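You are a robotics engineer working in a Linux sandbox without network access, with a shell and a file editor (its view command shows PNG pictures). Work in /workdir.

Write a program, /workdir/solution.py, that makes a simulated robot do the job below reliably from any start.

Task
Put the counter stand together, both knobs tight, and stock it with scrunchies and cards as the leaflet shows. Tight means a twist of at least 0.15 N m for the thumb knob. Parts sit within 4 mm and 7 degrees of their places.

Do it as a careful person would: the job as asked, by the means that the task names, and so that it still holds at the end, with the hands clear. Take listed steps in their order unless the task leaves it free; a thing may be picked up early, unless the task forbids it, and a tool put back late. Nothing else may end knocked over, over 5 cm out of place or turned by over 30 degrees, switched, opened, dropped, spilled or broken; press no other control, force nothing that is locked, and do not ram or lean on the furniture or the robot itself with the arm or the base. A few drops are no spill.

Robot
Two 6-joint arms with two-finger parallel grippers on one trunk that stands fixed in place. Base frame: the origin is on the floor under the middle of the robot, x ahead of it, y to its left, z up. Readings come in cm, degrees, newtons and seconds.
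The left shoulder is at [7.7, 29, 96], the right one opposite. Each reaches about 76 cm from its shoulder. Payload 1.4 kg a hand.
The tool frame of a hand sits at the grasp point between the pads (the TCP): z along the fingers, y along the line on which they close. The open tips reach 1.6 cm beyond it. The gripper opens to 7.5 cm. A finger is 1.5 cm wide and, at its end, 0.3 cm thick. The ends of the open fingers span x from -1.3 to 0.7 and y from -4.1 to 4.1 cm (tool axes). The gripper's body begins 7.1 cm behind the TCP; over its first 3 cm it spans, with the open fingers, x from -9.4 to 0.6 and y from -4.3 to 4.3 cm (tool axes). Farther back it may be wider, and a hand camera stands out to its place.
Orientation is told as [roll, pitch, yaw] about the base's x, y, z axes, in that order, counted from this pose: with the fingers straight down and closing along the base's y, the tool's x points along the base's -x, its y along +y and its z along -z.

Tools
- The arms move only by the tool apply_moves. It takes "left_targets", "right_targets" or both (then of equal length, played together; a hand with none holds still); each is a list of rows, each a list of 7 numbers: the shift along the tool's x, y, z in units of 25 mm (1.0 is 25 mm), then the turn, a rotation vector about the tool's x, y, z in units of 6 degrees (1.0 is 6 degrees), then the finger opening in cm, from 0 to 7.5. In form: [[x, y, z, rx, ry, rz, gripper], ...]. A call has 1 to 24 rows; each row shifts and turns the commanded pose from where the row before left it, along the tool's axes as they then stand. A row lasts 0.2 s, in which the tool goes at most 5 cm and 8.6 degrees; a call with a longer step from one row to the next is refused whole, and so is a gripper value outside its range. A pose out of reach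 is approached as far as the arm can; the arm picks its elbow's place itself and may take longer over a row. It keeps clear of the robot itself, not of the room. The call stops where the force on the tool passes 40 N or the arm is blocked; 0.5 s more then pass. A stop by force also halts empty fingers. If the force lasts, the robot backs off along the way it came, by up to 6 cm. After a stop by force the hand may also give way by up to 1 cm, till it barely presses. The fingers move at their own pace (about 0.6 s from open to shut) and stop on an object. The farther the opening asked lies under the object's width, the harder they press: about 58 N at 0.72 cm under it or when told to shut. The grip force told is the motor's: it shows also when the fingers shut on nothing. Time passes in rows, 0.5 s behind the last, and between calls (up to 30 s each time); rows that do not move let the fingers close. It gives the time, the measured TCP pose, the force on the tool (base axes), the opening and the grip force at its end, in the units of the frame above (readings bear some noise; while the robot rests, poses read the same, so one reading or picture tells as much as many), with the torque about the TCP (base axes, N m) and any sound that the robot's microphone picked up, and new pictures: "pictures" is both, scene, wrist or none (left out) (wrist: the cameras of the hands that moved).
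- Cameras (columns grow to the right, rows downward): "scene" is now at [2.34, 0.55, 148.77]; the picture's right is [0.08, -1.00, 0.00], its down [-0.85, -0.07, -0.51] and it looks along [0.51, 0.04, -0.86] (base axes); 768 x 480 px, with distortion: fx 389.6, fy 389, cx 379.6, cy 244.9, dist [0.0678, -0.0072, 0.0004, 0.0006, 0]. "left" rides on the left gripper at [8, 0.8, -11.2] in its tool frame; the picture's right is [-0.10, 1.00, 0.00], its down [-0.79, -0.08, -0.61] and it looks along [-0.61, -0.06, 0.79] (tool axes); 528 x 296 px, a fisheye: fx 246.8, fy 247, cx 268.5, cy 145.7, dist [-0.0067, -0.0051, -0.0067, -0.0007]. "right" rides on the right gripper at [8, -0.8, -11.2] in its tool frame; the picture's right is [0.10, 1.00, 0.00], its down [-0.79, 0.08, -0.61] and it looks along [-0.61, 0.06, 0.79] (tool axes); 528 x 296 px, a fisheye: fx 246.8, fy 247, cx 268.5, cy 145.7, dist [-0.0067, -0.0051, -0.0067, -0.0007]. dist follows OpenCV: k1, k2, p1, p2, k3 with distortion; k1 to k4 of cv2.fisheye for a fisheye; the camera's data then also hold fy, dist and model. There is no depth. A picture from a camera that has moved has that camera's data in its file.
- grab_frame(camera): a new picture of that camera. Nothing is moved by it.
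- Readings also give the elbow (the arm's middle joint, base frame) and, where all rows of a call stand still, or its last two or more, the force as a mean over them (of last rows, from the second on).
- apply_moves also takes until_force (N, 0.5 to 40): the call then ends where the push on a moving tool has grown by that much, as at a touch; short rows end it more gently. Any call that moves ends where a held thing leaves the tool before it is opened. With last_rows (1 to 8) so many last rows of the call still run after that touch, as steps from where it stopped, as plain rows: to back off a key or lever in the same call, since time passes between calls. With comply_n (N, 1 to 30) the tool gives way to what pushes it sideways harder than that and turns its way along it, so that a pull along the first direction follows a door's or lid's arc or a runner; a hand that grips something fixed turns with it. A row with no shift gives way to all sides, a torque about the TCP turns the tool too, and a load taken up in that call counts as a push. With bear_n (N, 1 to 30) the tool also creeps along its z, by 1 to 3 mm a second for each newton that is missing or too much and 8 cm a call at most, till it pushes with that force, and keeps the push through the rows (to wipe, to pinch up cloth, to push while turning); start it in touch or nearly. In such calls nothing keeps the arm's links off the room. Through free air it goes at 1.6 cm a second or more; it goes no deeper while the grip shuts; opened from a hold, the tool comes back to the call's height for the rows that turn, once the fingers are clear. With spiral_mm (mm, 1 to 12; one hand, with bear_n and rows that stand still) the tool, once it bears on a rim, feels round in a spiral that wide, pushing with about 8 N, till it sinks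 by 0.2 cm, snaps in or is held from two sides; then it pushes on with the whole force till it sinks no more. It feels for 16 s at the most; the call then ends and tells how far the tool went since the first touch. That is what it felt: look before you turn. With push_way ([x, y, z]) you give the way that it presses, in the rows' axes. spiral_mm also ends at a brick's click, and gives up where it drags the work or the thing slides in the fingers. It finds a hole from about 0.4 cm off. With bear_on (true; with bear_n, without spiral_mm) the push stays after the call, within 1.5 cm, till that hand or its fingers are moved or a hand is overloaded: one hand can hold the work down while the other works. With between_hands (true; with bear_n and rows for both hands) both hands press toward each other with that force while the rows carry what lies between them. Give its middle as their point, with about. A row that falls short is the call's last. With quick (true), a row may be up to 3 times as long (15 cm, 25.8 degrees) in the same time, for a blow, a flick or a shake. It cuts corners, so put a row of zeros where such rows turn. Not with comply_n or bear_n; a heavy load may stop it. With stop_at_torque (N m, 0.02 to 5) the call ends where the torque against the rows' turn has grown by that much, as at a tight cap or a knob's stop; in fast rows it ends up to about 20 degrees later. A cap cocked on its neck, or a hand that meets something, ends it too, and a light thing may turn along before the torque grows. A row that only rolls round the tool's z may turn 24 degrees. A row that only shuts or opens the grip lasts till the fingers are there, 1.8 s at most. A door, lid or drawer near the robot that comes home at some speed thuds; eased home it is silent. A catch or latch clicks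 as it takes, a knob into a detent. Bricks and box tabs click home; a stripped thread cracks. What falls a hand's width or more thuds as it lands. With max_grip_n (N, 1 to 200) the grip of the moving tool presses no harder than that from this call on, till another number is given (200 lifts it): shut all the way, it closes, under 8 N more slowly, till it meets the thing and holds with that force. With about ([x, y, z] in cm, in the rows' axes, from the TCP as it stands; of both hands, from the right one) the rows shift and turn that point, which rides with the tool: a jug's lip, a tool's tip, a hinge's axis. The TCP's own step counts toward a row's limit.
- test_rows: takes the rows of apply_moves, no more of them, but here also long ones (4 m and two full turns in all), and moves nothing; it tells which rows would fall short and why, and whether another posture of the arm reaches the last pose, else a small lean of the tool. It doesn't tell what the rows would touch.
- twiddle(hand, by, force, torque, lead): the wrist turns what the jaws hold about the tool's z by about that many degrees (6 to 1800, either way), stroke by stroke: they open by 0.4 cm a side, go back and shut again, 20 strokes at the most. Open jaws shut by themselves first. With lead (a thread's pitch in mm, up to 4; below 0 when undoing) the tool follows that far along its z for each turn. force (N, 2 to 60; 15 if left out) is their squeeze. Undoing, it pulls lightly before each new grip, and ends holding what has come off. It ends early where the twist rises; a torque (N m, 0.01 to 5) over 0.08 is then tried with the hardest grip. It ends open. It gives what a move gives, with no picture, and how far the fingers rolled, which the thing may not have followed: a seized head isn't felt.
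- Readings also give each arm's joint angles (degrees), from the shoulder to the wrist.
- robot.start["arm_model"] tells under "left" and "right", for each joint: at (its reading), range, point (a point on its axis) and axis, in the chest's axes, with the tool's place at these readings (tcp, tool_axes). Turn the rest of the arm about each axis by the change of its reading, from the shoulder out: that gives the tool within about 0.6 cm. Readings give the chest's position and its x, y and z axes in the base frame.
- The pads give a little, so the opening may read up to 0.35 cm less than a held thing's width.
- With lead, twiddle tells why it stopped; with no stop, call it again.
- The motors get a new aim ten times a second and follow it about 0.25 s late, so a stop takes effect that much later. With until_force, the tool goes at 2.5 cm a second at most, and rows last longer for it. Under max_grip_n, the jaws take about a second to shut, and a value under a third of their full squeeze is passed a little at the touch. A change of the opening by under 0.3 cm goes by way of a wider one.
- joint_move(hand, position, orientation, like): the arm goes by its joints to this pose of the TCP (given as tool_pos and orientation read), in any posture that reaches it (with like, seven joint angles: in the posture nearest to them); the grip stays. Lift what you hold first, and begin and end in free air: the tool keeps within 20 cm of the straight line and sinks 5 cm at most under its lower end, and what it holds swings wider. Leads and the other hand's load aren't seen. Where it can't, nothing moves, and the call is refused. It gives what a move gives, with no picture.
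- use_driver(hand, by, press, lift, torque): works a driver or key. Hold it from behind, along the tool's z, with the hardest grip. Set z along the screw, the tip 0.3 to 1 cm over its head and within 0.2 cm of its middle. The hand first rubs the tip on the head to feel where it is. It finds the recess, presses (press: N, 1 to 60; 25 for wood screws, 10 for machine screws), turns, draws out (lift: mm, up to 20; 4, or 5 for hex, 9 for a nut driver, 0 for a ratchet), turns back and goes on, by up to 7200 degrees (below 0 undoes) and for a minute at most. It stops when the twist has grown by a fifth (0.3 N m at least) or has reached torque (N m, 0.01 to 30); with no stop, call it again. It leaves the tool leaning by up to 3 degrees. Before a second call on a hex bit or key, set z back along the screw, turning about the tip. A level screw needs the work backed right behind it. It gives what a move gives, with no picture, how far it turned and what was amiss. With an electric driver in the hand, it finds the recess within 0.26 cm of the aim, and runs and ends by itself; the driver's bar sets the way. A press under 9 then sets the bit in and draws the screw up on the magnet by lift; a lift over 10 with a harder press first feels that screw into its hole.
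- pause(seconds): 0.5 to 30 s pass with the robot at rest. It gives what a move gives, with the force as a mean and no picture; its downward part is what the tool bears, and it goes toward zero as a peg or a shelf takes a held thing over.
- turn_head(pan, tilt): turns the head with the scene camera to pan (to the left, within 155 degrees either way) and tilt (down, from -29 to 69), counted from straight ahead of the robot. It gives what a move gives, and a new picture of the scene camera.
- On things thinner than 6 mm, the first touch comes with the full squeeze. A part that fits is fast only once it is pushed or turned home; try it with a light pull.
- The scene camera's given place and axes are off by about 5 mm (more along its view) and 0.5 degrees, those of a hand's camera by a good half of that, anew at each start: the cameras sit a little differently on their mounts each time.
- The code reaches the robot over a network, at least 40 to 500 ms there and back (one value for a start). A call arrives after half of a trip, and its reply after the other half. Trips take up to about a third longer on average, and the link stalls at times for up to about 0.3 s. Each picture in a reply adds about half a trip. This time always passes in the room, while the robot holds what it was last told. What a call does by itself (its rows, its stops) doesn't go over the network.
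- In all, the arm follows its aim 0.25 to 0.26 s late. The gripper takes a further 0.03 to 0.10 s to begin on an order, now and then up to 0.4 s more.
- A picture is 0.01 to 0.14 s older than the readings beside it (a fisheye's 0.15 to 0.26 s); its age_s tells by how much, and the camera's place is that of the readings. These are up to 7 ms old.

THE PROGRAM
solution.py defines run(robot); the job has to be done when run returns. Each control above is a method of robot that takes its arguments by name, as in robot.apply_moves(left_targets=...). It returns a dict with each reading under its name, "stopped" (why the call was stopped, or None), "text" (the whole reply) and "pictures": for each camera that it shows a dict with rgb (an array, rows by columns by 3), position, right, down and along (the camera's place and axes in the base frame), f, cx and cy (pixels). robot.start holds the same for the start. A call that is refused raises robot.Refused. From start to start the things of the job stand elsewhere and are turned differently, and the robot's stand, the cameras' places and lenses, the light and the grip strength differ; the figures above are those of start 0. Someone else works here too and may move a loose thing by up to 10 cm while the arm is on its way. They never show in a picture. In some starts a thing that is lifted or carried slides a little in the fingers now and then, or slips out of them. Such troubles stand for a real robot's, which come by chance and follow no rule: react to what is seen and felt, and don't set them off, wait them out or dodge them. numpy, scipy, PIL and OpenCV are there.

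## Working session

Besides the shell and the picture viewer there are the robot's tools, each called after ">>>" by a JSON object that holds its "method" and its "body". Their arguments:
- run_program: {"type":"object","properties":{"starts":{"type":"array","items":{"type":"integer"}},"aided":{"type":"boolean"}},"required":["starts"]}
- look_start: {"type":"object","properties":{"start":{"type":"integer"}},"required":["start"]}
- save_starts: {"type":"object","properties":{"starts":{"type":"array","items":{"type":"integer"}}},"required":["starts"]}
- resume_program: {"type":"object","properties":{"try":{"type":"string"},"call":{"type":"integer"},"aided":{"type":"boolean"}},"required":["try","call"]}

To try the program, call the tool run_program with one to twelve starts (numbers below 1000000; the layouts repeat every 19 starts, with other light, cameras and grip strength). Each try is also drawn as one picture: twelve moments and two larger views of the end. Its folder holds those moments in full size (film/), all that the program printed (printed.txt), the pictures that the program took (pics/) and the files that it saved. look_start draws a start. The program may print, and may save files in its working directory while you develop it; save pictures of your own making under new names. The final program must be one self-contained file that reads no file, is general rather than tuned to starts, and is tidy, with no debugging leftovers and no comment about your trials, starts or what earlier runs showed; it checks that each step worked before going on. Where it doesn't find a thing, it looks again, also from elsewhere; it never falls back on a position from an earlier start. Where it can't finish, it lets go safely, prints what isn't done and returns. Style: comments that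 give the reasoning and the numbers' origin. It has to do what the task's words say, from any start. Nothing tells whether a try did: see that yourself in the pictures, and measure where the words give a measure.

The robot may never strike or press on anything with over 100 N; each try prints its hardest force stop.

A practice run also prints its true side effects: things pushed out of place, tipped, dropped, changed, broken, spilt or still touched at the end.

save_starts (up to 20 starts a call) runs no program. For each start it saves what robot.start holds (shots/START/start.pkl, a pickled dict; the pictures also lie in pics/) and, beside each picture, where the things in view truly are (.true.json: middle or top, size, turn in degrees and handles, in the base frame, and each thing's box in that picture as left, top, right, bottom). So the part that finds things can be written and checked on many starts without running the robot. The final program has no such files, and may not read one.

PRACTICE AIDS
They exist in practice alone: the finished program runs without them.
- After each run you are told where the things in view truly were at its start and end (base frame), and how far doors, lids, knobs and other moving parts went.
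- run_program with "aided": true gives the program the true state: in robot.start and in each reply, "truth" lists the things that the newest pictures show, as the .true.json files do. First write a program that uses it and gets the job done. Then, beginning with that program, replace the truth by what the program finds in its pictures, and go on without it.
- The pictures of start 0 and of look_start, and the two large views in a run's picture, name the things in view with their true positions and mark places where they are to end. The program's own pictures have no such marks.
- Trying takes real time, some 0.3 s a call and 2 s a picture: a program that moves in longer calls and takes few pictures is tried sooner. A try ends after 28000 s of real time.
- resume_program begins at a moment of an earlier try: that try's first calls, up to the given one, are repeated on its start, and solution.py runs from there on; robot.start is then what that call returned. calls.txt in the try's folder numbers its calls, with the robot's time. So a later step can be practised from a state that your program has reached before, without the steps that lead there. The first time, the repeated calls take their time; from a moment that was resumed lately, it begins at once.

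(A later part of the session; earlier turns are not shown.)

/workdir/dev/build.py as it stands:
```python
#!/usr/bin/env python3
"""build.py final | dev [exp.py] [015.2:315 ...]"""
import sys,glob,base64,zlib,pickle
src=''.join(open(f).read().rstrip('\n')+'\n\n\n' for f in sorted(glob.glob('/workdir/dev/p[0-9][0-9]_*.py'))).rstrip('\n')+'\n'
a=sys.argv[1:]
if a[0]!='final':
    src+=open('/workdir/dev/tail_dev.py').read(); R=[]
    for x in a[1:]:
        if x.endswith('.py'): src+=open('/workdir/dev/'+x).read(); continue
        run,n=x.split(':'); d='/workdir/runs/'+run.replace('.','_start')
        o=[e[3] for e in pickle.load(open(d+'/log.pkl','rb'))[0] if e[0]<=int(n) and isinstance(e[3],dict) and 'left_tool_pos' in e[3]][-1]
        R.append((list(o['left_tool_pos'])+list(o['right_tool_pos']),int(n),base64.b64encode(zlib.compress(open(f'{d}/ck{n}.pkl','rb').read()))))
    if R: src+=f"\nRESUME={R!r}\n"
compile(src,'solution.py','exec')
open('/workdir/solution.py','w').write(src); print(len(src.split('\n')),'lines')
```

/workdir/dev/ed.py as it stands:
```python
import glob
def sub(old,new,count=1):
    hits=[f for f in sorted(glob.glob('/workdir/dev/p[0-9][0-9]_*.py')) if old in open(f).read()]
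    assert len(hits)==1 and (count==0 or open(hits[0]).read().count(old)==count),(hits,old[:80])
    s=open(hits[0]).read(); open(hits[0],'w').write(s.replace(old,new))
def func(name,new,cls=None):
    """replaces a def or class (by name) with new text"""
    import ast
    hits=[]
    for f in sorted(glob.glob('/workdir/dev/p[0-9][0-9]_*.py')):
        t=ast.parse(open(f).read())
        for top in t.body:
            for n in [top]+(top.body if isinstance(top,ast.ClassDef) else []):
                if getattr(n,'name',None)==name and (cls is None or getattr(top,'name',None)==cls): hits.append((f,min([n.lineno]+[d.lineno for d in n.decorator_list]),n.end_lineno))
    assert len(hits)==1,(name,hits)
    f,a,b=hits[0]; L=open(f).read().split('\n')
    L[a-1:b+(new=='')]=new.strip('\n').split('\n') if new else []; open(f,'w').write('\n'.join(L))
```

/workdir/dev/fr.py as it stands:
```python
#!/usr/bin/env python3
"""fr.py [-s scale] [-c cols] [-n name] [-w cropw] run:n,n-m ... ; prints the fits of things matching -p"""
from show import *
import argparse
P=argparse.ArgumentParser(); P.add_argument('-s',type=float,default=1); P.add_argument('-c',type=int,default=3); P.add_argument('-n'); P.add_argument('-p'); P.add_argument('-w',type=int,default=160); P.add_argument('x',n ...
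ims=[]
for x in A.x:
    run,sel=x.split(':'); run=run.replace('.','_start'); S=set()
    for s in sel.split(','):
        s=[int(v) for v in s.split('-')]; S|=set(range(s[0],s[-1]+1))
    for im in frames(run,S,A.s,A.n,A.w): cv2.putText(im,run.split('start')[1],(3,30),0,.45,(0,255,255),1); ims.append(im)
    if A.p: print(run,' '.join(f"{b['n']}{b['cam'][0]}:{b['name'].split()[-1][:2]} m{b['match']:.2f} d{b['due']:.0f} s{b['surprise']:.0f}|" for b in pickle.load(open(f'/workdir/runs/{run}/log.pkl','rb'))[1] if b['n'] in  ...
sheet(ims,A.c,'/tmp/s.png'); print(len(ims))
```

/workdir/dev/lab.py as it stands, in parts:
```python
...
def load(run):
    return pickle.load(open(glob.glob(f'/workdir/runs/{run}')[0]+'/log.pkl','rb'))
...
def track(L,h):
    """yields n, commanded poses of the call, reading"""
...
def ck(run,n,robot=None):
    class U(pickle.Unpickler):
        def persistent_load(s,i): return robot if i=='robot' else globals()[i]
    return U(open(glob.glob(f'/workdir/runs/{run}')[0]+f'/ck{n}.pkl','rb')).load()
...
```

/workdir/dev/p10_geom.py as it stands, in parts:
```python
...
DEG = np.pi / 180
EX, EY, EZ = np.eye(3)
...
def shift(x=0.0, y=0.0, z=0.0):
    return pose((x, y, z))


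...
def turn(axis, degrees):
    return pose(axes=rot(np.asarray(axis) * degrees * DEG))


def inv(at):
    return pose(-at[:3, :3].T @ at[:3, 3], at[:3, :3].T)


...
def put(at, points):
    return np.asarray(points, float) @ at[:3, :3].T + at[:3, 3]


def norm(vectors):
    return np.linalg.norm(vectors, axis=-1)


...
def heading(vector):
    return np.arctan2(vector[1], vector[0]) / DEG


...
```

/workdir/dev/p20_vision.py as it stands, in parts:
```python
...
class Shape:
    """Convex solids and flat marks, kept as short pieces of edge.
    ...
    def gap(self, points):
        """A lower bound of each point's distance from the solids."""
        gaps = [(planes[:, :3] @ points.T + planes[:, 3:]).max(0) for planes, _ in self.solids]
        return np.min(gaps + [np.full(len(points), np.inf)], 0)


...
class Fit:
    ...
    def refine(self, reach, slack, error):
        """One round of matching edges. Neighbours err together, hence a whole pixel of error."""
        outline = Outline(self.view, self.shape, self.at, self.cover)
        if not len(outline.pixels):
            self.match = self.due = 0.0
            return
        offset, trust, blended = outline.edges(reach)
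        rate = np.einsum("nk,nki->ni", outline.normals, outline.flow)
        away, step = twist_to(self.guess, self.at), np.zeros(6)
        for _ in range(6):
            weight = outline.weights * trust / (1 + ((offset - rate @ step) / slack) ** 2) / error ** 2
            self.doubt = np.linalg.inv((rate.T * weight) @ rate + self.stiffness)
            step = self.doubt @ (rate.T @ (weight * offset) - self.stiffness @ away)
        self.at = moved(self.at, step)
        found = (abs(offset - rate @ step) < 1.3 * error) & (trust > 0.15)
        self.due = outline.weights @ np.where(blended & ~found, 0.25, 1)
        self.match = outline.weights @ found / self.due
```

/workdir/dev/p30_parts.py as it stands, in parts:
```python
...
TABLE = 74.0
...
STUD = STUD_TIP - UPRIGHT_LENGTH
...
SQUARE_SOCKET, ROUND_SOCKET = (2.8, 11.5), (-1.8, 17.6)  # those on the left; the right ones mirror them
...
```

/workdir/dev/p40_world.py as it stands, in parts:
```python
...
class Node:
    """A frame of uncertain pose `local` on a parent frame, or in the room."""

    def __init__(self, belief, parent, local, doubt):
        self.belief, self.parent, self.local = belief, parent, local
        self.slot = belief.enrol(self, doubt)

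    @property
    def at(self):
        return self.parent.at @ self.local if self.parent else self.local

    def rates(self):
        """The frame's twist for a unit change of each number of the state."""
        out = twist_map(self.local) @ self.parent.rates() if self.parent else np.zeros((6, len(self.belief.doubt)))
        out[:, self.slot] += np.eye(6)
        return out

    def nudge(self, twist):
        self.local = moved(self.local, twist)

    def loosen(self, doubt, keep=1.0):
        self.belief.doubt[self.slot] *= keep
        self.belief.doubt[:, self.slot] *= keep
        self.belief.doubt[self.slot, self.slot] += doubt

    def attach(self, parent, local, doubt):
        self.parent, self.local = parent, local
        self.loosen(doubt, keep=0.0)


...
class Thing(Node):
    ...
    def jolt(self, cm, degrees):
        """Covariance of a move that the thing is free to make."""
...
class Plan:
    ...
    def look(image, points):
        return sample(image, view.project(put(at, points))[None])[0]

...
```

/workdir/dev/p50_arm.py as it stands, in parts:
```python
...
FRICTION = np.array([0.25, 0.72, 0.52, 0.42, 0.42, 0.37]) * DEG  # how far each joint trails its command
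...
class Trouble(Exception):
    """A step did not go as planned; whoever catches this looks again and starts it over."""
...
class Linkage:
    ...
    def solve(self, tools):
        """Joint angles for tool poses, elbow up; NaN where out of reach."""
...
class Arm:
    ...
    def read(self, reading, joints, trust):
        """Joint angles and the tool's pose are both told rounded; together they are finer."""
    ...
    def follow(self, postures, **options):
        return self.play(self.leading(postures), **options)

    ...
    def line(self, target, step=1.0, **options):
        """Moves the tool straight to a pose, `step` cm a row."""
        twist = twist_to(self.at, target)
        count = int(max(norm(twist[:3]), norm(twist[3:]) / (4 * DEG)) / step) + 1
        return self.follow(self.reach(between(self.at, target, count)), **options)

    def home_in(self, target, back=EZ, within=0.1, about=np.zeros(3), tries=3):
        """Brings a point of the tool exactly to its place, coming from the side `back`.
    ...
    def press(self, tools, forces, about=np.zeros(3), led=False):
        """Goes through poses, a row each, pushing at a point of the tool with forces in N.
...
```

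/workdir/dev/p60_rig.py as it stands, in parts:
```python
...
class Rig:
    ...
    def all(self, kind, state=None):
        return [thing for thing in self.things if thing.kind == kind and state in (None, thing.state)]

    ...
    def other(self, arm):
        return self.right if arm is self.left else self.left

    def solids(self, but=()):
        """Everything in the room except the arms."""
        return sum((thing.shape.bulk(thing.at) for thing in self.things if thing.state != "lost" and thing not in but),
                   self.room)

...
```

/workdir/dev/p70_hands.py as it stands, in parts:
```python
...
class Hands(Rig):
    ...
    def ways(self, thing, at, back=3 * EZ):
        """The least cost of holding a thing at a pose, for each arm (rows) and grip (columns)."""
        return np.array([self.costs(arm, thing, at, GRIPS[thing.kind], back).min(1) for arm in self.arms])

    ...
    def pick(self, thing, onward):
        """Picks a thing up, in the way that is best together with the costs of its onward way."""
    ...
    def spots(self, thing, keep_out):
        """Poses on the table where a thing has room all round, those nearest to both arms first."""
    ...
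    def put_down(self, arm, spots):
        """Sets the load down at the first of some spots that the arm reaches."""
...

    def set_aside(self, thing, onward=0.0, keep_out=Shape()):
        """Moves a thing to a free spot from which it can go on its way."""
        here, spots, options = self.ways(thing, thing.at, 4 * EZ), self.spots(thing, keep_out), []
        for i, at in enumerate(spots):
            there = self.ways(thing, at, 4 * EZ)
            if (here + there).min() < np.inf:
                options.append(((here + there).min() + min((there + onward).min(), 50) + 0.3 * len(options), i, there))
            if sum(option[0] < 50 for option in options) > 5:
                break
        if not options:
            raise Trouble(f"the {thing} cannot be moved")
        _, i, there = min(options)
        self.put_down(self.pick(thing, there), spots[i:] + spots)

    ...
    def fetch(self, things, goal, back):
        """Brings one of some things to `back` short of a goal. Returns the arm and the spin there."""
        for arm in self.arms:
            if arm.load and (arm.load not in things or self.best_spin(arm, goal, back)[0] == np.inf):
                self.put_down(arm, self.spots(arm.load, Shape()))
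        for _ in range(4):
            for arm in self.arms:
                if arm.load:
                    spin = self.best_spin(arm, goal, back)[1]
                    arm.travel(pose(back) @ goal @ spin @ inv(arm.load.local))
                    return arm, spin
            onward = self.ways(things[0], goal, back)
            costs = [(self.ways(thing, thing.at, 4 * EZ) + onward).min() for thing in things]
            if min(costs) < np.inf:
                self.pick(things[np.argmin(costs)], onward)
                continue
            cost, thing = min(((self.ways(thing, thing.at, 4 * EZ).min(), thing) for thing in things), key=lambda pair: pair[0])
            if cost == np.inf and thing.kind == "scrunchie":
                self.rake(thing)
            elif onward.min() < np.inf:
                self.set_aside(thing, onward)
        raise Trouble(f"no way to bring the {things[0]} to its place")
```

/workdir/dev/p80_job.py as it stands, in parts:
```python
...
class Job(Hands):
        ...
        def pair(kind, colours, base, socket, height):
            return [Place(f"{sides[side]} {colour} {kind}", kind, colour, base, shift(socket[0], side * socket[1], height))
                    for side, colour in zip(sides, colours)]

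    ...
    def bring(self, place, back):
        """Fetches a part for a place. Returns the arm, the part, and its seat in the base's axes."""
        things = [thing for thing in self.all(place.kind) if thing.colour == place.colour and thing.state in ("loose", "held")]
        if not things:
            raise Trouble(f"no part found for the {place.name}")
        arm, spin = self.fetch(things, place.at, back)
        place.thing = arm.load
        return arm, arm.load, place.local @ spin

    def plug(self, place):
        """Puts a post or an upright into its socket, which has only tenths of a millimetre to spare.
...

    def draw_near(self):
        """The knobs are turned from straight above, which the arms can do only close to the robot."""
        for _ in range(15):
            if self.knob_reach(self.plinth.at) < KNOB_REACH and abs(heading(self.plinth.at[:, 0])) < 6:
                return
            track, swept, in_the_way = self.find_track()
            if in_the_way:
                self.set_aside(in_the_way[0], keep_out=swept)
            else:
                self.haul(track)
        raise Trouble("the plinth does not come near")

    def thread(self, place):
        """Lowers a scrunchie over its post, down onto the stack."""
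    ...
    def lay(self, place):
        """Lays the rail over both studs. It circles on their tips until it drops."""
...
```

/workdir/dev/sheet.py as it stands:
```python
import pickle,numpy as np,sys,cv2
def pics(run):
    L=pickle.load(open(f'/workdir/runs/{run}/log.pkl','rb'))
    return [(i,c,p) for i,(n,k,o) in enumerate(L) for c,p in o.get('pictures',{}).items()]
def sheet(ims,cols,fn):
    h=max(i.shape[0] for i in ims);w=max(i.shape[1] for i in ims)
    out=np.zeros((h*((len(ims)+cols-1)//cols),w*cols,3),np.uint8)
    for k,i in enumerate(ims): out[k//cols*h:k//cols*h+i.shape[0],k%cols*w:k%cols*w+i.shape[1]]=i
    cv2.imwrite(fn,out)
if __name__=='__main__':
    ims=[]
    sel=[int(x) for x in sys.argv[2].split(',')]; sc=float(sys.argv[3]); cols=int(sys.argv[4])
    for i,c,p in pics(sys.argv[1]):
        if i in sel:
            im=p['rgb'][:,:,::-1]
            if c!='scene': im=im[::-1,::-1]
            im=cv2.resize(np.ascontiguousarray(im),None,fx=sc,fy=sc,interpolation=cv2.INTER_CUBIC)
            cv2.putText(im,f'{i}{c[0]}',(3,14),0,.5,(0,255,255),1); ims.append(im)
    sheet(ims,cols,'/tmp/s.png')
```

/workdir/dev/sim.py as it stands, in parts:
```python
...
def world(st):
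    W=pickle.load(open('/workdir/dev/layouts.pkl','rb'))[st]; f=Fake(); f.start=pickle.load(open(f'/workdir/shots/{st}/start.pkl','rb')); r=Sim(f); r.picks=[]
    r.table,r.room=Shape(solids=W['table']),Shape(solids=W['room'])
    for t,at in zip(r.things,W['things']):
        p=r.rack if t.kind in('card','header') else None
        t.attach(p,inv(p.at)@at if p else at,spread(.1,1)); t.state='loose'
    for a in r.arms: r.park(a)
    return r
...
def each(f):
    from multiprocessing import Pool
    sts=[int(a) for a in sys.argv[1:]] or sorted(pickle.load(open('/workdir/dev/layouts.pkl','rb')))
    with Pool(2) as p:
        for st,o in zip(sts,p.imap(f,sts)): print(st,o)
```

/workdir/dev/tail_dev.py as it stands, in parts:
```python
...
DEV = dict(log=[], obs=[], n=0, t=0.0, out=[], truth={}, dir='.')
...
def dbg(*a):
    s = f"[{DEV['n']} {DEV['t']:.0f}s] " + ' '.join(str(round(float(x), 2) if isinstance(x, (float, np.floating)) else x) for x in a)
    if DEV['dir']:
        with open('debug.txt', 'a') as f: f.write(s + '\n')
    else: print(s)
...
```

View /workdir/start0/pics/000_scene.png

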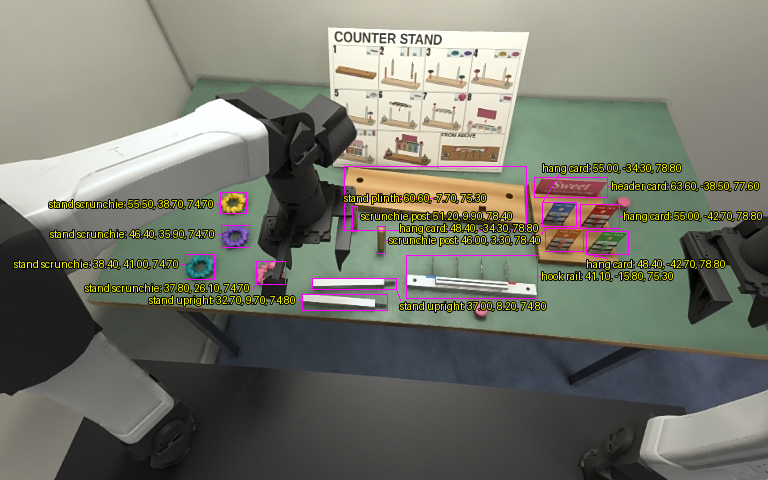

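```bash
cd /workdir/dev; cat > /tmp/a.py <<'E'
exec(open('/workdir/dev/lab.py').read())
r=ck('016_start2',315)
pl=r.places[10]; rail=r.rail
print(r.plinth.at[:3,3],heading(r.plinth.at[:,0]),rail.at[:3,3],heading(rail.at[:,0]))
on=r.ways(rail,pl.at,(STUD+1.5)*EZ); here=r.ways(rail,rail.at,4*EZ)
print('onward');print(on[:,:24].reshape(2,3,8))
print('here');print(here[:,:24].reshape(2,3,8))
sp=r.spots(rail,Shape()); print(len(sp))
for at in sp[:70]:
    th=r.ways(rail,at,4*EZ); print(at[:2,3],round(heading(at[:,0])),(th+here).min().round(1),(th+on).min().round(1),end=' | ')
E
OMP_NUM_THREADS=1 python3 /tmp/a.py
```

```text
[41.14  1.9  74.  ] -0.3476805978649838 [ 47.86 -45.65  74.  ] 90.42042277536159
onward
[[[ inf  inf  inf 2.57  inf  inf  inf  inf]
  [ inf  inf 2.21 1.62  inf  inf  inf  inf]
  [ inf  inf 2.17 2.19 2.68  inf  inf  inf]]

 [[4.23  inf  inf  inf  inf  inf 2.5  2.22]
  [ inf  inf  inf  inf  inf  inf  inf 1.77]
  [ inf  inf  inf  inf  inf  inf  inf 3.7 ]]]
here
[[[ inf  inf  inf  inf  inf  inf  inf  inf]
  [ inf  inf  inf  inf  inf  inf  inf  inf]
  [ inf  inf  inf  inf  inf  inf  inf  inf]]

 [[ inf  inf 2.34 2.3   inf  inf  inf  inf]
  [ inf 1.55 1.46 1.58  inf  inf  inf  inf]
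  [2.44 1.89 2.03 2.2   inf  inf  inf  inf]]]
60
[58.  0.] 0 inf inf | [58.  6.] 0 inf inf | [60. 12.] 0 inf inf | [64.  0.] 0 inf inf | [64.  6.] 0 inf inf | [62. -2.] 30 inf inf | [62. 12.] -30 inf inf | [62.  4.] 30 inf 5.5 | [62. -8.] 30 inf inf | [60.  0.] -30 inf 5.3 | [62. -6.] -30 inf 5.4 | [60.  6.] -30 inf inf | [62. 10.] 30 inf 5.2 | [62. 18.] -30 inf inf | [54.  0.] -180 5.6 inf | [54.  6.] -180 inf inf | [62. 16.] 30 inf 5.1 | [54. 12.] -180 inf inf | [64. 20.] -60 inf inf | [60.  0.] -180 inf inf | [52. -6.] -180 3.9 inf | [60. -2.] -150 inf inf | [58.  0.] 150 5.0 inf | [60.  4.] -150 inf inf | [60. -8.] -150 inf inf | [58. -6.] 150 4.0 inf | [58.  6.] 150 5.5 inf | [64. 26.] -60 inf inf | [60. 10.] -150 inf inf | [58. 20.] -150 inf inf | [60. 18.] 150 inf inf | [60. 30.] 60 inf 3.5 | [58. 12.] 150 inf inf | [66. 24.] -90 inf inf | [64. 32.] -60 inf inf | [46. 40.] -60 inf inf | [60. 36.] 60 inf 3.6 | [66. 32.] 60 inf 5.0 | [54. 38.] 60 inf 3.4 | [64. 26.] 120 inf 4.3 | [64. 30.] -90 inf inf | [64. 30.] 90 inf 3.6 | [56. 32.] -120 inf inf | [48. 38.] -90 inf inf | [48. 36.] -120 inf inf | [62. 30.] -120 inf inf | [54. 38.] -90 inf inf | [48. 42.] 60 inf 3.4 | [62. 38.] -60 inf inf | [58. 38.] 90 inf 3.2 | [62. 36.] -90 inf inf | [64. 32.] 120 inf 4.0 | [64. 36.] 90 inf 3.7 | [54. 38.] -120 inf inf | [48. 42.] 90 inf 3.1 | [62. 36.] -120 inf inf | [54. 44.] 90 inf 3.2 | [62. 38.] 120 inf 3.6 | [52. 44.] 120 inf 3.2 | [46. 46.] 120 inf 3.0 | 
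```

View /workdir/runs/016_start2/film/11_894s.png

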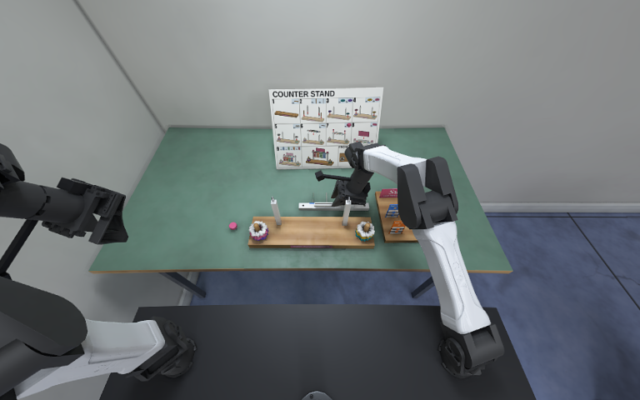

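```bash
cd /workdir/dev; cat > /tmp/e.py <<'E'
from ed import *
func('spots','''
    def spots(self, thing, keep_out=Shape()):
        """Poses on the table where a thing has room all round, those nearest to the arms first."""
        grid = np.array(list(itertools.product(range(24, 70, 2), range(-70, 71, 2), [TABLE + 0.5])))
        reach = np.sort([norm((grid - arm.linkage.base[:3, 3])[:, :2]) for arm in self.arms], 0)
        obstacles, found = self.solids([thing]) + keep_out, []
        lying = shift(*-put(thing.rests[0], thing.middle)[:2]) @ thing.rests[0]
        for yaw in [0] if thing.round else range(-180, 180, 30):
            points = (grid[:, None] + put(turn(EZ, yaw) @ lying, thing.skin) * (1, 1, 0)).reshape(-1, 3)
            room = np.minimum(obstacles.gap(points), 1.5 - self.table.gap(points)).reshape(len(grid), -1).min(1)
            rank = np.where((room > 2.5) & (reach[0] < 62), reach.mean(0) - 5 * np.minimum(room, 5), np.inf)
            for _ in range(50 if thing.round else 8):
                best = rank.argmin()
                if rank[best] < np.inf:
                    found.append((rank[best], shift(*grid[best, :2], TABLE) @ turn(EZ, yaw) @ lying))
                    rank[norm(grid - grid[best]) < (6 if thing.round else 11)] = np.inf
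        return [at for _, at in sorted(found, key=lambda pair: pair[0])]

    def prospects(self, thing, spots, onward):
        """For each spot, the cost of taking a thing on from there, if need be by way of other spots."""
        there = np.reshape([self.ways(thing, at, 4 * EZ) for at in spots], (-1, *onward.shape))
        for _ in range(3):
            costs = (there + onward).min((1, 2))
            onward = np.minimum(onward, (there + costs[:, None, None] + 10).min(0, initial=np.inf))
        return costs
''','Hands')
func('set_aside','''
    def set_aside(self, thing, spots, prospects):
        """Moves a thing to that one of some spots which is best together with its prospects."""
        here = self.ways(thing, thing.at, 4 * EZ)
        there = [self.ways(thing, at, 4 * EZ) for at in spots]
        costs = np.array([(here + ways).min() for ways in there]) + prospects
        if not np.isfinite(costs).any():
            raise Trouble(f"no way to move the {thing}")
        self.put_down(self.pick(thing, there[costs.argmin()]), [spots[i] for i in costs.argsort()])
''','Hands')
sub('''self.spots(arm.load, Shape()))''','''self.spots(arm.load))''')
sub('''            elif onward.min() < np.inf:
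                self.set_aside(thing, onward)
''','''            else:
                spots = self.spots(thing)
                self.set_aside(thing, spots, self.prospects(thing, spots, onward))
''')
sub('''        for _ in range(4):
            for arm in self.arms:
                if arm.load:
                    spin''','''        for _ in range(6):
            for arm in self.arms:
                if arm.load:
                    spin''')
sub('''                self.set_aside(in_the_way[0], keep_out=swept)
''','''                self.make_way(in_the_way[0], swept, track[-1])
''')
sub('''    def draw_near(self):''','''    def make_way(self, thing, swept, end):
        """Moves a thing off the plinth's track, to a spot that is handy once the plinth is at its end."""
        spots, place = self.spots(thing, swept), next(place for place in self.places if place.takes(thing))
        now, self.plinth.local = self.plinth.local, end
        prospects = self.prospects(thing, spots, self.ways(thing, place.at))
        self.plinth.local = now
        self.set_aside(thing, spots, np.minimum(prospects, 50))

    def draw_near(self):''')
sub('''    @property
    def filled(self):''','''    def takes(self, thing):
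        return (thing.kind, thing.colour) == (self.kind, self.colour)

    @property
    def filled(self):''')
sub('''[thing for thing in self.all(place.kind) if thing.colour == place.colour and thing.state''','''[thing for thing in self.things if place.takes(thing) and thing.state''')
E
PYTHONPATH= python3 -c "import sys; sys.path.insert(0,'.'); exec(open('/tmp/e.py').read())" 2>&1 | tail -3
cat > E <<'E'
#!/bin/sh
cd /workdir/dev; python3 -c "import sys; sys.path.insert(0,'.'); from ed import *; exec(sys.stdin.read())"
E
chmod +x E
cat > s1.py <<'E'
from sim import *
def f(st):
    r=world(st); t=time.time(); out=[]
    try:
        for p in r.places[:4]: r.plug(p)
        r.picks=[]; r.draw_near(); r.picks.append('|')
        for p in r.places[4:10]: r.thread(p)
        r.picks.append('|')
        r.lay(r.places[10])
        r.robot=None; pickle.dump(r,open(f'/tmp/w{st}.pkl','wb'))
    except Trouble as e: out.append(f'{e}')
    return round(time.time()-t),' '.join(r.picks),r.plinth.at[:2,3].round().tolist(),out
if __name__=='__main__': each(f)
E
time OMP_NUM_THREADS=1 python3 s1.py
```

```text
0 (17, 'raR knR upL upR poL poR | scL scL scL scL scL scL | raR', [38.0, 0.0], [])
1 (12, 'raL scL knL poL poR | scL scL scL scL scL scL scL | raL', [40.0, 2.0], [])
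2 (12, 'raR knR poL poR | scL scL scL scL scL scL scL scL | raR', [40.0, 2.0], [])
3 (12, 'raR poL poR | scL scL scL scL scL scL scL scL | raR', [40.0, 2.0], [])
4 (11, 'raR poL poR | scL scL scL scL scL scL | raR', [40.0, 2.0], [])
5 (12, 'raR poL poR | scL scL scL scL scL scL | raR', [40.0, 2.0], [])
6 (11, 'raR poL poR | scL scL scL scL scL scL | raR', [38.0, 4.0], [])
7 (16, 'raR poL poR | scL scL scL scL scL scL | raR', [40.0, 2.0], [])
8 (13, 'raR knR poL poR | scL scL scL scL scL scL | raR', [40.0, 2.0], [])
9 (11, 'raL scL poL poR | scL scL scL scL scL scL scL | raL', [38.0, 4.0], [])
10 (17, 'raR knR upL upR upL upR | scL scL scL scL scL scL scL | raR', [40.0, 2.0], [])
11 (11, 'raR poL poR | scL scL scL scL scL scL scL | raR', [40.0, 2.0], [])
12 (15, 'raR knL poL poR | scL scL scL scL scL scL | raR', [40.0, 2.0], [])
13 (12, 'raL poL poR | scL scL scL scL scL scL | raL', [38.0, 4.0], [])
14 (14, 'raR poL poR | scL scL scL scL scL scL | raR', [38.0, 4.0], [])
15 (14, 'raR scL knR knR poL poR | scL scL scL scL scL scL scL scL | raR', [38.0, 4.0], [])
16 (17, 'raR scL poL poR | scL scL scL scL scL scL scL | raR', [40.0, 2.0], [])
17 (12, 'raR poL poR | scL scL scL scL scL scL scL | raR', [36.0, 6.0], [])
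18 (12, 'raR knR poL poR | scL scL scL scL scL scL scL scL | raR', [40.0, 2.0], [])
real	2m11.448s
user	3m33.340s
sys	0m29.199s
```

```bash
cd /workdir/dev; ./build.py dev 015.2:315 015.8:328 015.15:349
```

```text
1952 lines
```

>>> {"method": "resume_program", "body": {"try": "015_start8", "call": 328, "aided": true}}

```text
start 8: the program ran to its end; ended at 911 s after 177 calls; force stops 0; side effects: none; picture: runs/017_start8/film.png
truly, at the start (base frame, cm): stand plinth middle [51.8, -1.0, 75.3], turned -84.0 degrees; stand upright middle [23.3, 12.6, 74.8], turned 91.0 degrees; scrunchie post middle [39.6, 16.7, 78.4], turned -109.0 degrees; stand upright middle [32.9, 13.8, 74.8], turned 96.0 degrees; scrunchie post middle [41.6, 10.0, 78.4], turned -92.0 degrees; hook rail middle [33.3, -10.0, 75.3], turned -90.0 degrees; header card middle [49.6, -36.9, 77.6], turned -103.0 degrees; hang card middle [40.3, -39.1, 78.8], turned -103.0 degrees; hang card middle [35.7, -29.4, 78.8], turned -103.0 degrees; hang card middle [33.8, -37.6, 78.8], turned -103.0 degrees; hang card middle [42.1, -30.9, 78.8], turned -103.0 degrees; stand scrunchie middle [50.5, 44.7, 74.7], turned -4.0 degrees; stand scrunchie middle [29.6, 28.0, 74.7], turned 32.0 degrees; stand scrunchie middle [62.7, 29.0, 74.7], turned 112.0 degrees; stand scrunchie middle [36.1, 47.6, 74.7], turned 64.0 degrees; stand scrunchie middle [67.5, 39.9, 74.7], turned -25.0 degrees
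truly, at the end (base frame, cm): stand plinth middle [39.6, 1.8, 75.3], turned -87.0 degrees; stand upright middle [41.8, 13.4, 83.4], turned 3.0 degrees; scrunchie post middle [36.9, 19.3, 79.2], turned -100.0 degrees; stand upright middle [42.9, -9.6, 83.4], turned -86.0 degrees; scrunchie post middle [38.6, -15.8, 79.2], turned -126.0 degrees; hook rail middle [39.6, 1.9, 90.9], turned -87.0 degrees; header card middle [49.6, -36.9, 77.6], turned -103.0 degrees; hang card middle [40.3, -39.1, 78.8], turned -103.0 degrees; hang card middle [35.7, -29.4, 78.8], turned -103.0 degrees; hang card middle [33.8, -37.6, 78.8], turned -103.0 degrees; hang card middle [42.1, -30.9, 78.8], turned -103.0 degrees; stand scrunchie middle [36.9, 19.1, 77.3], turned -60.0 degrees; stand scrunchie middle [36.9, 19.2, 78.7], turned -32.0 degrees; stand scrunchie middle [38.7, -15.8, 80.1], turned 99.0 degrees; stand scrunchie middle [38.9, -15.6, 77.3], turned 9.0 degrees; stand scrunchie middle [38.7, -15.4, 78.7], turned -36.0 degrees
```

```bash
cd /workdir/runs; cat 017*/debug.txt | cut -c1-330
```

```text
[328 0s] CHECKPOINT rail
[352 578s] rail [-0.36  0.18  2.5   0.32  0.83 -0.04] [([39.2, 2.1, 93.4], [91.9, 94.8], -87.0)] [([41.8, 13.4, 83.4], [74.8, 92.0], 2.0), ([42.9, -9.6, 83.4], [74.8, 92.0], -88.0)]
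[352 578s] CHECKPOINT over
[353 580s] touch [2.4  2.36]
[354 585s] circled 0.1 [2.37 2.29] [ 0.15  0.18  2.33  0.19 -0.01  0.16]
[355 591s] circled 0.2 [2.35 2.27] [ 0.08  0.01  2.31  0.21 -0.2  -0.09]
[356 596s] circled 0.3 [2.39 2.3 ] [ 0.06 -0.16  2.34  0.23  0.02 -0.26]
[357 602s] circled 0.4 [2.37 2.3 ] [ 0.08 -0.37  2.33  0.18  0.05 -0.62]
[358 607s] circled 0.5 [2.33 2.28] [ 0.28 -0.35  2.31  0.13 -0.18 -0.38]
[359 612s] circled 0.35 [2.34 2.28] [-0.   -0.18  2.31  0.14 -0.17 -0.46]
[360 615s] pushed [2.24 2.31]
[363 617s] seen [2.5 2.4] [-0.19 -0.19  2.45  0.27 -0.76 -0.35] [([39.4, 1.9, 93.2], [91.7, 94.7], -88.0)]
[376 632s] rail [-0.41  0.16  2.48  0.    0.82 -0.13] [([39.2, 2.1, 93.3], [91.9, 94.8], -88.0)] [([41.8, 13.4, 83.4], [74.8, 92.0], 3.0), ([42.9, -9.5, 83.4], [74.8, 92.0], -88.0)]
[376 632s] CHECKPOINT over
[377 634s] touch [2.36 2.31]
[378 639s] circled 0.1 [2.34 2.27] [ 0.02  0.26  2.3   0.17 -0.07 -0.06]
[379 645s] circled 0.2 [2.34 2.27] [0.02 0.07 2.3  0.17 0.16 0.05]
[380 650s] circled 0.3 [2.32 2.25] [ 0.1   0.03  2.28  0.19 -0.18 -0.25]
[381 656s] circled 0.4 [2.32 2.25] [ 0.08 -0.07  2.28  0.17 -0.3  -0.48]
[382 661s] circled 0.5 [2.35 2.29] [ 0.19 -0.33  2.32  0.14 -0.05 -0.68]
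[383 666s] circled 0.35 [2.32 2.29] [ 0.14 -0.08  2.3   0.08 -0.23 -0.29]
[384 669s] pushed [2.22 2.32]
[387 670s] seen [2.56 1.55] [-0.06  0.08  2.05  2.51 -0.93 -0.26] [([39.5, 2.0, 93.2], [91.6, 94.8], -88.0)]
[400 686s] rail [-0.35  0.3   2.41  0.23  0.93  0.03] [([39.2, 2.2, 93.3], [91.8, 94.7], -87.0)] [([41.8, 13.4, 83.4], [74.8, 92.0], 3.0), ([42.9, -9.6, 83.4], [74.8, 92.0], -87.0)]
[400 686s] CHECKPOINT over
[401 688s] touch [2.33 2.36]
[402 694s] circled 0.1 [2.3  2.29] [-0.01  0.14  2.29  0.03 -0.08 -0.13]
[403 699s] circled 0.2 [2.3  2.31] [ 0.06 -0.03  2.3  -0.03 -0.2  -0.15]
[404 704s] circled 0.3 [2.28 2.29] [ 0.08 -0.23  2.29 -0.02  0.07 -0.45]
[405 710s] circled 0.4 [2.28 2.31] [ 0.21 -0.4   2.3  -0.08 -0.15 -0.5 ]
[406 715s] circled 0.5 [2.27 2.29] [ 0.18 -0.45  2.28 -0.07 -0.34 -0.73]
[407 720s] circled 0.35 [2.26 2.3 ] [ 0.27 -0.31  2.28 -0.11 -0.27 -0.5 ]
[408 724s] pushed [2.17 2.36]
[411 725s] seen [2.53 1.61] [-0.15  0.2   2.07  2.29 -0.81 -0.52] [([39.4, 1.8, 93.2], [91.6, 94.8], -88.0)]
[424 740s] rail [-0.35  0.23  2.52  0.3   0.74  0.12] [([39.2, 2.0, 93.4], [91.9, 94.9], -87.0)] [([41.8, 13.4, 83.4], [74.8, 92.0], 3.0), ([42.9, -9.5, 83.4], [74.8, 92.0], -87.0)]
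[424 740s] CHECKPOINT over
[425 742s] touch [2.32 2.26]
[426 748s] circled 0.1 [2.25 2.21] [ 0.22  0.18  2.23  0.09 -0.47  0.15]
[427 753s] circled 0.2 [2.22 2.25] [ 0.12  0.03  2.23 -0.07 -0.62 -0.14]
[428 758s] circled 0.3 [2.22 2.23] [ 0.2  -0.21  2.22 -0.03 -0.53 -0.49]
[429 764s] circled 0.4 [2.24 2.24] [ 0.23 -0.28  2.24  0.   -0.47 -0.62]
[430 769s] circled 0.5 [2.23 2.29] [ 0.4  -0.48  2.26 -0.14 -0.46 -0.61]
[431 774s] circled 0.35 [2.21 2.29] [ 0.24 -0.25  2.25 -0.19 -0.53 -0.57]
[432 777s] pushed [2.09 2.31]
[435 778s] seen [2.42 2.25] [ 0.12  0.03  2.33  0.44 -1.57 -0.1 ] [([39.7, 1.7, 93.1], [91.5, 94.8], -88.0)]
[436 781s] TROUBLE the rail does not go over the studs
[439 788s] CHECKPOINT rail
[453 810s] rail [-0.46  0.27  2.42  0.48  0.78  0.14] [([39.1, 2.1, 93.3], [91.8, 94.9], -87.0)] [([41.8, 13.4, 83.4], [74.8, 92.0], 3.0), ([42.9, -9.6, 83.4], [74.8, 92.0], -87.0)]
[453 810s] CHECKPOINT over
[454 812s] touch [2.3  2.19]
[455 818s] circled 0.1 [2.26 2.14] [-0.    0.32  2.2   0.29 -0.25 -0.01]
[456 823s] circled 0.2 [2.19 2.16] [ 0.03  0.13  2.18  0.08 -0.1  -0.04]
[457 828s] circled 0.3 [2.18 2.18] [ 0.12 -0.18  2.18  0.   -0.27 -0.65]
[458 834s] circled 0.4 [2.19 2.21] [ 0.08 -0.24  2.2  -0.06 -0.16 -0.74]
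[459 839s] circled 0.5 [2.2  2.21] [ 0.16 -0.39  2.2  -0.04 -0.21 -0.87]
[460 845s] circled 0.35 [2.2  2.22] [ 0.11 -0.18  2.21 -0.07 -0.28 -0.52]
[461 848s] pushed [2.05 2.27]
[464 849s] seen [2.44 2.31] [-0.33 -0.04  2.38  0.34 -1.12 -0.31] [([39.6, 1.8, 93.1], [91.5, 94.8], -88.0)]
[477 864s] rail [-0.42  0.23  2.41  0.38  0.9   0.07] [([39.3, 2.1, 93.3], [91.7, 94.8], -87.0)] [([41.8, 13.4, 83.4], [74.8, 92.0], 3.0), ([42.9, -9.6, 83.4], [74.8, 92.0], -87.0)]
[477 864s] CHECKPOINT over
[478 866s] touch [2.32 2.28]
[479 871s] circled 0.1 [1.84 1.06] [-0.03  0.78  1.45  1.96  0.63  0.49]
[480 876s] circled 0.2 [1.32 1.02] [-0.    0.18  1.17  0.73  0.22  0.08]
[481 879s] pushed [1.04 1.13]
[484 880s] seen [2.45 0.21] [-0.12  0.07  1.33  5.58 -1.03 -0.07] [([39.8, 1.7, 92.0], [89.1, 95.0], -87.0)]
[497 897s] rail [-0.22  0.07  2.77 -0.02  0.36 -0.15] [([39.6, 1.9, 93.5], [92.0, 95.1], -87.0)] [([41.8, 13.4, 83.4], [74.8, 92.0], 3.0), ([42.9, -9.6, 83.4], [74.8, 92.0], -87.0)]
[497 897s] CHECKPOINT over
[498 899s] touch [2.02 2.02]
[499 904s] circled 0.1 [0.86 0.05] [-0.45  0.72  0.46  2.    1.83  0.3 ]
[500 907s] pushed [ 0.08 -0.2 ]
[503 908s] seen [0.06 0.03] [0.05 0.04 0.05 0.07 0.9  0.08] [([39.5, 2.0, 90.9], [89.3, 92.4], -87.0)]
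[505 911s] CHECKPOINT end
[505 911s] cpu 13.29
```

```bash
cd /workdir/dev; sed -n 1,200p ../runs/017_start8/calls.txt | tail -1; grep -E "^ *(34[0-9]|35[0-2]) " ../runs/017_start8/calls.txt | cut -c1-100; ./fr.py -s 1.5 -c 2 -p rail,upright,plinth 017.8:351,352,386,387
```

```text
200 319.7 s grab_frame
340 565.1 s apply_moves
341 565.2 s grab_frame
342 565.5 s grab_frame
343 567.6 s apply_moves
344 569.6 s apply_moves
345 571.6 s apply_moves
346 571.6 s grab_frame
347 571.9 s grab_frame
348 574.0 s apply_moves
349 576.0 s apply_moves
350 578.0 s apply_moves
351 578.0 s grab_frame
352 578.3 s grab_frame
017_start8 351l:pl m1.00 d33 s0| 351l:ra m0.66 d126 s0| 352r:pl m0.85 d19 s0| 352r:up m0.89 d21 s0| 352r:up m1.00 d42 s0| 352r:ra m0.69 d180 s0| 386l:pl m1.00 d28 s0| 386l:ra m0.73 d127 s3| 387r:pl m0.84 d21 s0| 387r:up m0.89 d17 s0| 387r:up m0.51 d41 s2| 387r:ra m0.52 d137 s0|
4
```

View /tmp/s.png

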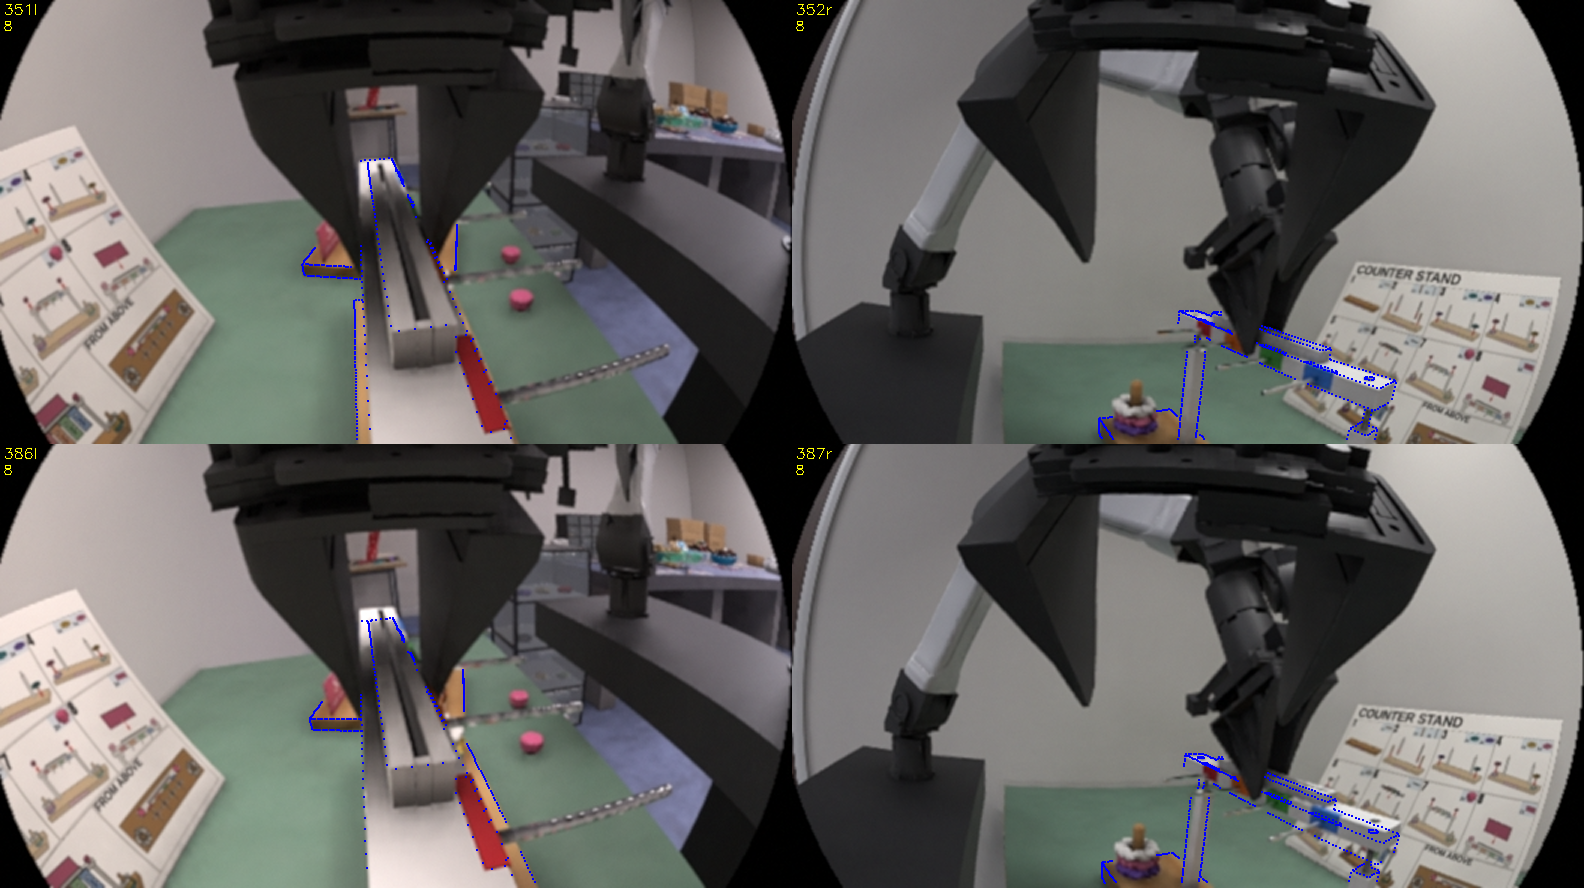

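```bash
cd /workdir/dev; cat > /tmp/a.py <<'E'
exec(open('/workdir/dev/lab.py').read())
for n in (352,376,497):
    r=ck('017_start8',n); a=r.left
    print(n,'goal',a.goal/DEG,'miss',(a.goal-a.linkage.read)/DEG,'trim',a.trim/DEG,'lead',a.lead/DEG)
L=load('017_start8')[0]
for n,A,rd,o in track(L,'left'):
    if 336<n<351 or 490<n<501:
        q=a.linkage.solve(np.array([A[0],A[-1],rd]))/DEG; print(n,len(A),'first',q[0]-q[1],'lag',q[1]-q[2],'read',q[2],o['left_contact_force'])
E
OMP_NUM_THREADS=1 python3 /tmp/a.py
```

```text
352 goal [-32.07  30.47 -14.38  56.67 -24.69  54.27] miss [ 0.01  0.18 -0.84 -0.06  0.11 -0.05] trim [-0.01 -0.06 -0.52 -0.02 -0.1  -0.19] lead [-0.25  0.72  0.52 -0.42  0.42 -0.37]
376 goal [-32.04  29.24 -12.21  54.53 -24.73  54.41] miss [-0.05  0.36 -1.18  0.27  0.36  0.05] trim [ 0.04  0.19 -0.52  0.07 -0.1  -0.08] lead [-0.25  0.72  0.52 -0.42  0.42 -0.37]
497 goal [-28.81  24.12  -0.81  41.38 -33.43  53.98] miss [-0.03  0.24 -0.38 -0.21  0.29 -0.12] trim [ 0.01  0.03 -0.52 -0.16 -0.22 -0.07] lead [-0.25  0.72  0.52 -0.42  0.42 -0.37]
```

```bash
cd /workdir/dev; ./E <<'E'
sub("self.trim = np.clip(self.trim + 0.75 * (goal - self.linkage.read), -FRICTION, FRICTION)","self.trim = np.clip(self.trim + 0.75 * (goal - self.linkage.read), -3.5 * FRICTION, 3.5 * FRICTION)")
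E
cat > e8.py <<'E'
def experiment(self):
    arm=[a for a in self.arms if a.load][0]; rail=self.rail; seat=self.places[10].local; eyes=[arm,self.other(arm)]
    def over(up, x=0.0, y=0.0, yaw=0.0):
        return self.plinth.at @ seat @ shift(x, y, up) @ turn(EZ, yaw) @ inv(rail.local)
    def ends():
        return (put(inv(self.plinth.at @ seat) @ rail.at, [(0, side * SQUARE_SOCKET[1], 0) for side in (1, -1)])-[(0,11.5,STUD),(0,-11.5,STUD)]).ravel()
    for i in range(14):
        middle=rail.local[:3,3]
        arm.line(over(STUD+0.8),0.4); rail.loosen(rail.jolt(0.05,1)); self.look(eyes,rail)
        n=DEV['n']; arm.home_in(over(STUD+0.15),back=0.7*EZ,about=middle,within=0.06,tries=5); e0=ends(); n=DEV['n']-n
        arm.follow(arm.reach(np.array([over(STUD-0.1*k) for k in range(7)]))); e1=ends()
        dbg(i,n,e0,e1,'trim',arm.trim/DEG)
        if max(e1[2],e1[5])>-0.3:
            for sgn in (1,-1):
                arm.press([over(STUD-0.2,sgn*x) for x in np.r_[np.linspace(0,1.0,16),np.linspace(1,0,6)]],-2*EZ,middle,led=True)
                dbg('   swept',ends())
                if max(ends()[2::3])<-0.3: break
E
./build.py dev e8.py 017.8:352
```

```text
1969 lines
```

>>> {"method": "resume_program", "body": {"try": "017_start8", "call": 352, "aided": true}}

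```text
start 8: the program ran to its end; ended at 858 s after 136 calls; force stops 0; side effects: peg rail is still touched; picture: runs/018_start8/film.png
truly, at the start (base frame, cm): stand plinth middle [51.8, -1.0, 75.3], turned -84.0 degrees; stand upright middle [23.3, 12.6, 74.8], turned 91.0 degrees; scrunchie post middle [39.6, 16.7, 78.4], turned -109.0 degrees; stand upright middle [32.9, 13.8, 74.8], turned 96.0 degrees; scrunchie post middle [41.6, 10.0, 78.4], turned -92.0 degrees; hook rail middle [33.3, -10.0, 75.3], turned -90.0 degrees; header card middle [49.6, -36.9, 77.6], turned -103.0 degrees; hang card middle [40.3, -39.1, 78.8], turned -103.0 degrees; hang card middle [35.7, -29.4, 78.8], turned -103.0 degrees; hang card middle [33.8, -37.6, 78.8], turned -103.0 degrees; hang card middle [42.1, -30.9, 78.8], turned -103.0 degrees; stand scrunchie middle [50.5, 44.7, 74.7], turned -4.0 degrees; stand scrunchie middle [29.6, 28.0, 74.7], turned 32.0 degrees; stand scrunchie middle [62.7, 29.0, 74.7], turned 112.0 degrees; stand scrunchie middle [36.1, 47.6, 74.7], turned 64.0 degrees; stand scrunchie middle [67.5, 39.9, 74.7], turned -25.0 degrees
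truly, at the end (base frame, cm): stand plinth middle [39.6, 1.8, 75.3], turned -87.0 degrees; stand upright middle [41.9, 13.2, 83.4], turned 3.0 degrees; scrunchie post middle [36.9, 19.3, 79.2], turned -100.0 degrees; stand upright middle [43.2, -10.0, 83.4], turned -87.0 degrees; scrunchie post middle [38.6, -15.8, 79.2], turned -126.0 degrees; hook rail middle [39.5, 1.5, 93.1], turned -87.0 degrees; header card middle [49.6, -36.9, 77.6], turned -103.0 degrees; hang card middle [35.7, -29.4, 78.8], turned -103.0 degrees; hang card middle [33.8, -37.6, 78.8], turned -103.0 degrees; stand scrunchie middle [36.9, 19.1, 77.3], turned -60.0 degrees; stand scrunchie middle [36.9, 19.2, 78.7], turned -32.0 degrees; stand scrunchie middle [38.7, -15.8, 80.1], turned 99.0 degrees; stand scrunchie middle [38.9, -15.6, 77.3], turned 9.0 degrees; stand scrunchie middle [38.7, -15.4, 78.7], turned -36.0 degrees; stand scrunchie middle [36.7, 19.1, 80.1], turned 63.0 degrees; thumb knob middle [27.2, -18.1, 74.9], turned -179.0 degrees
```

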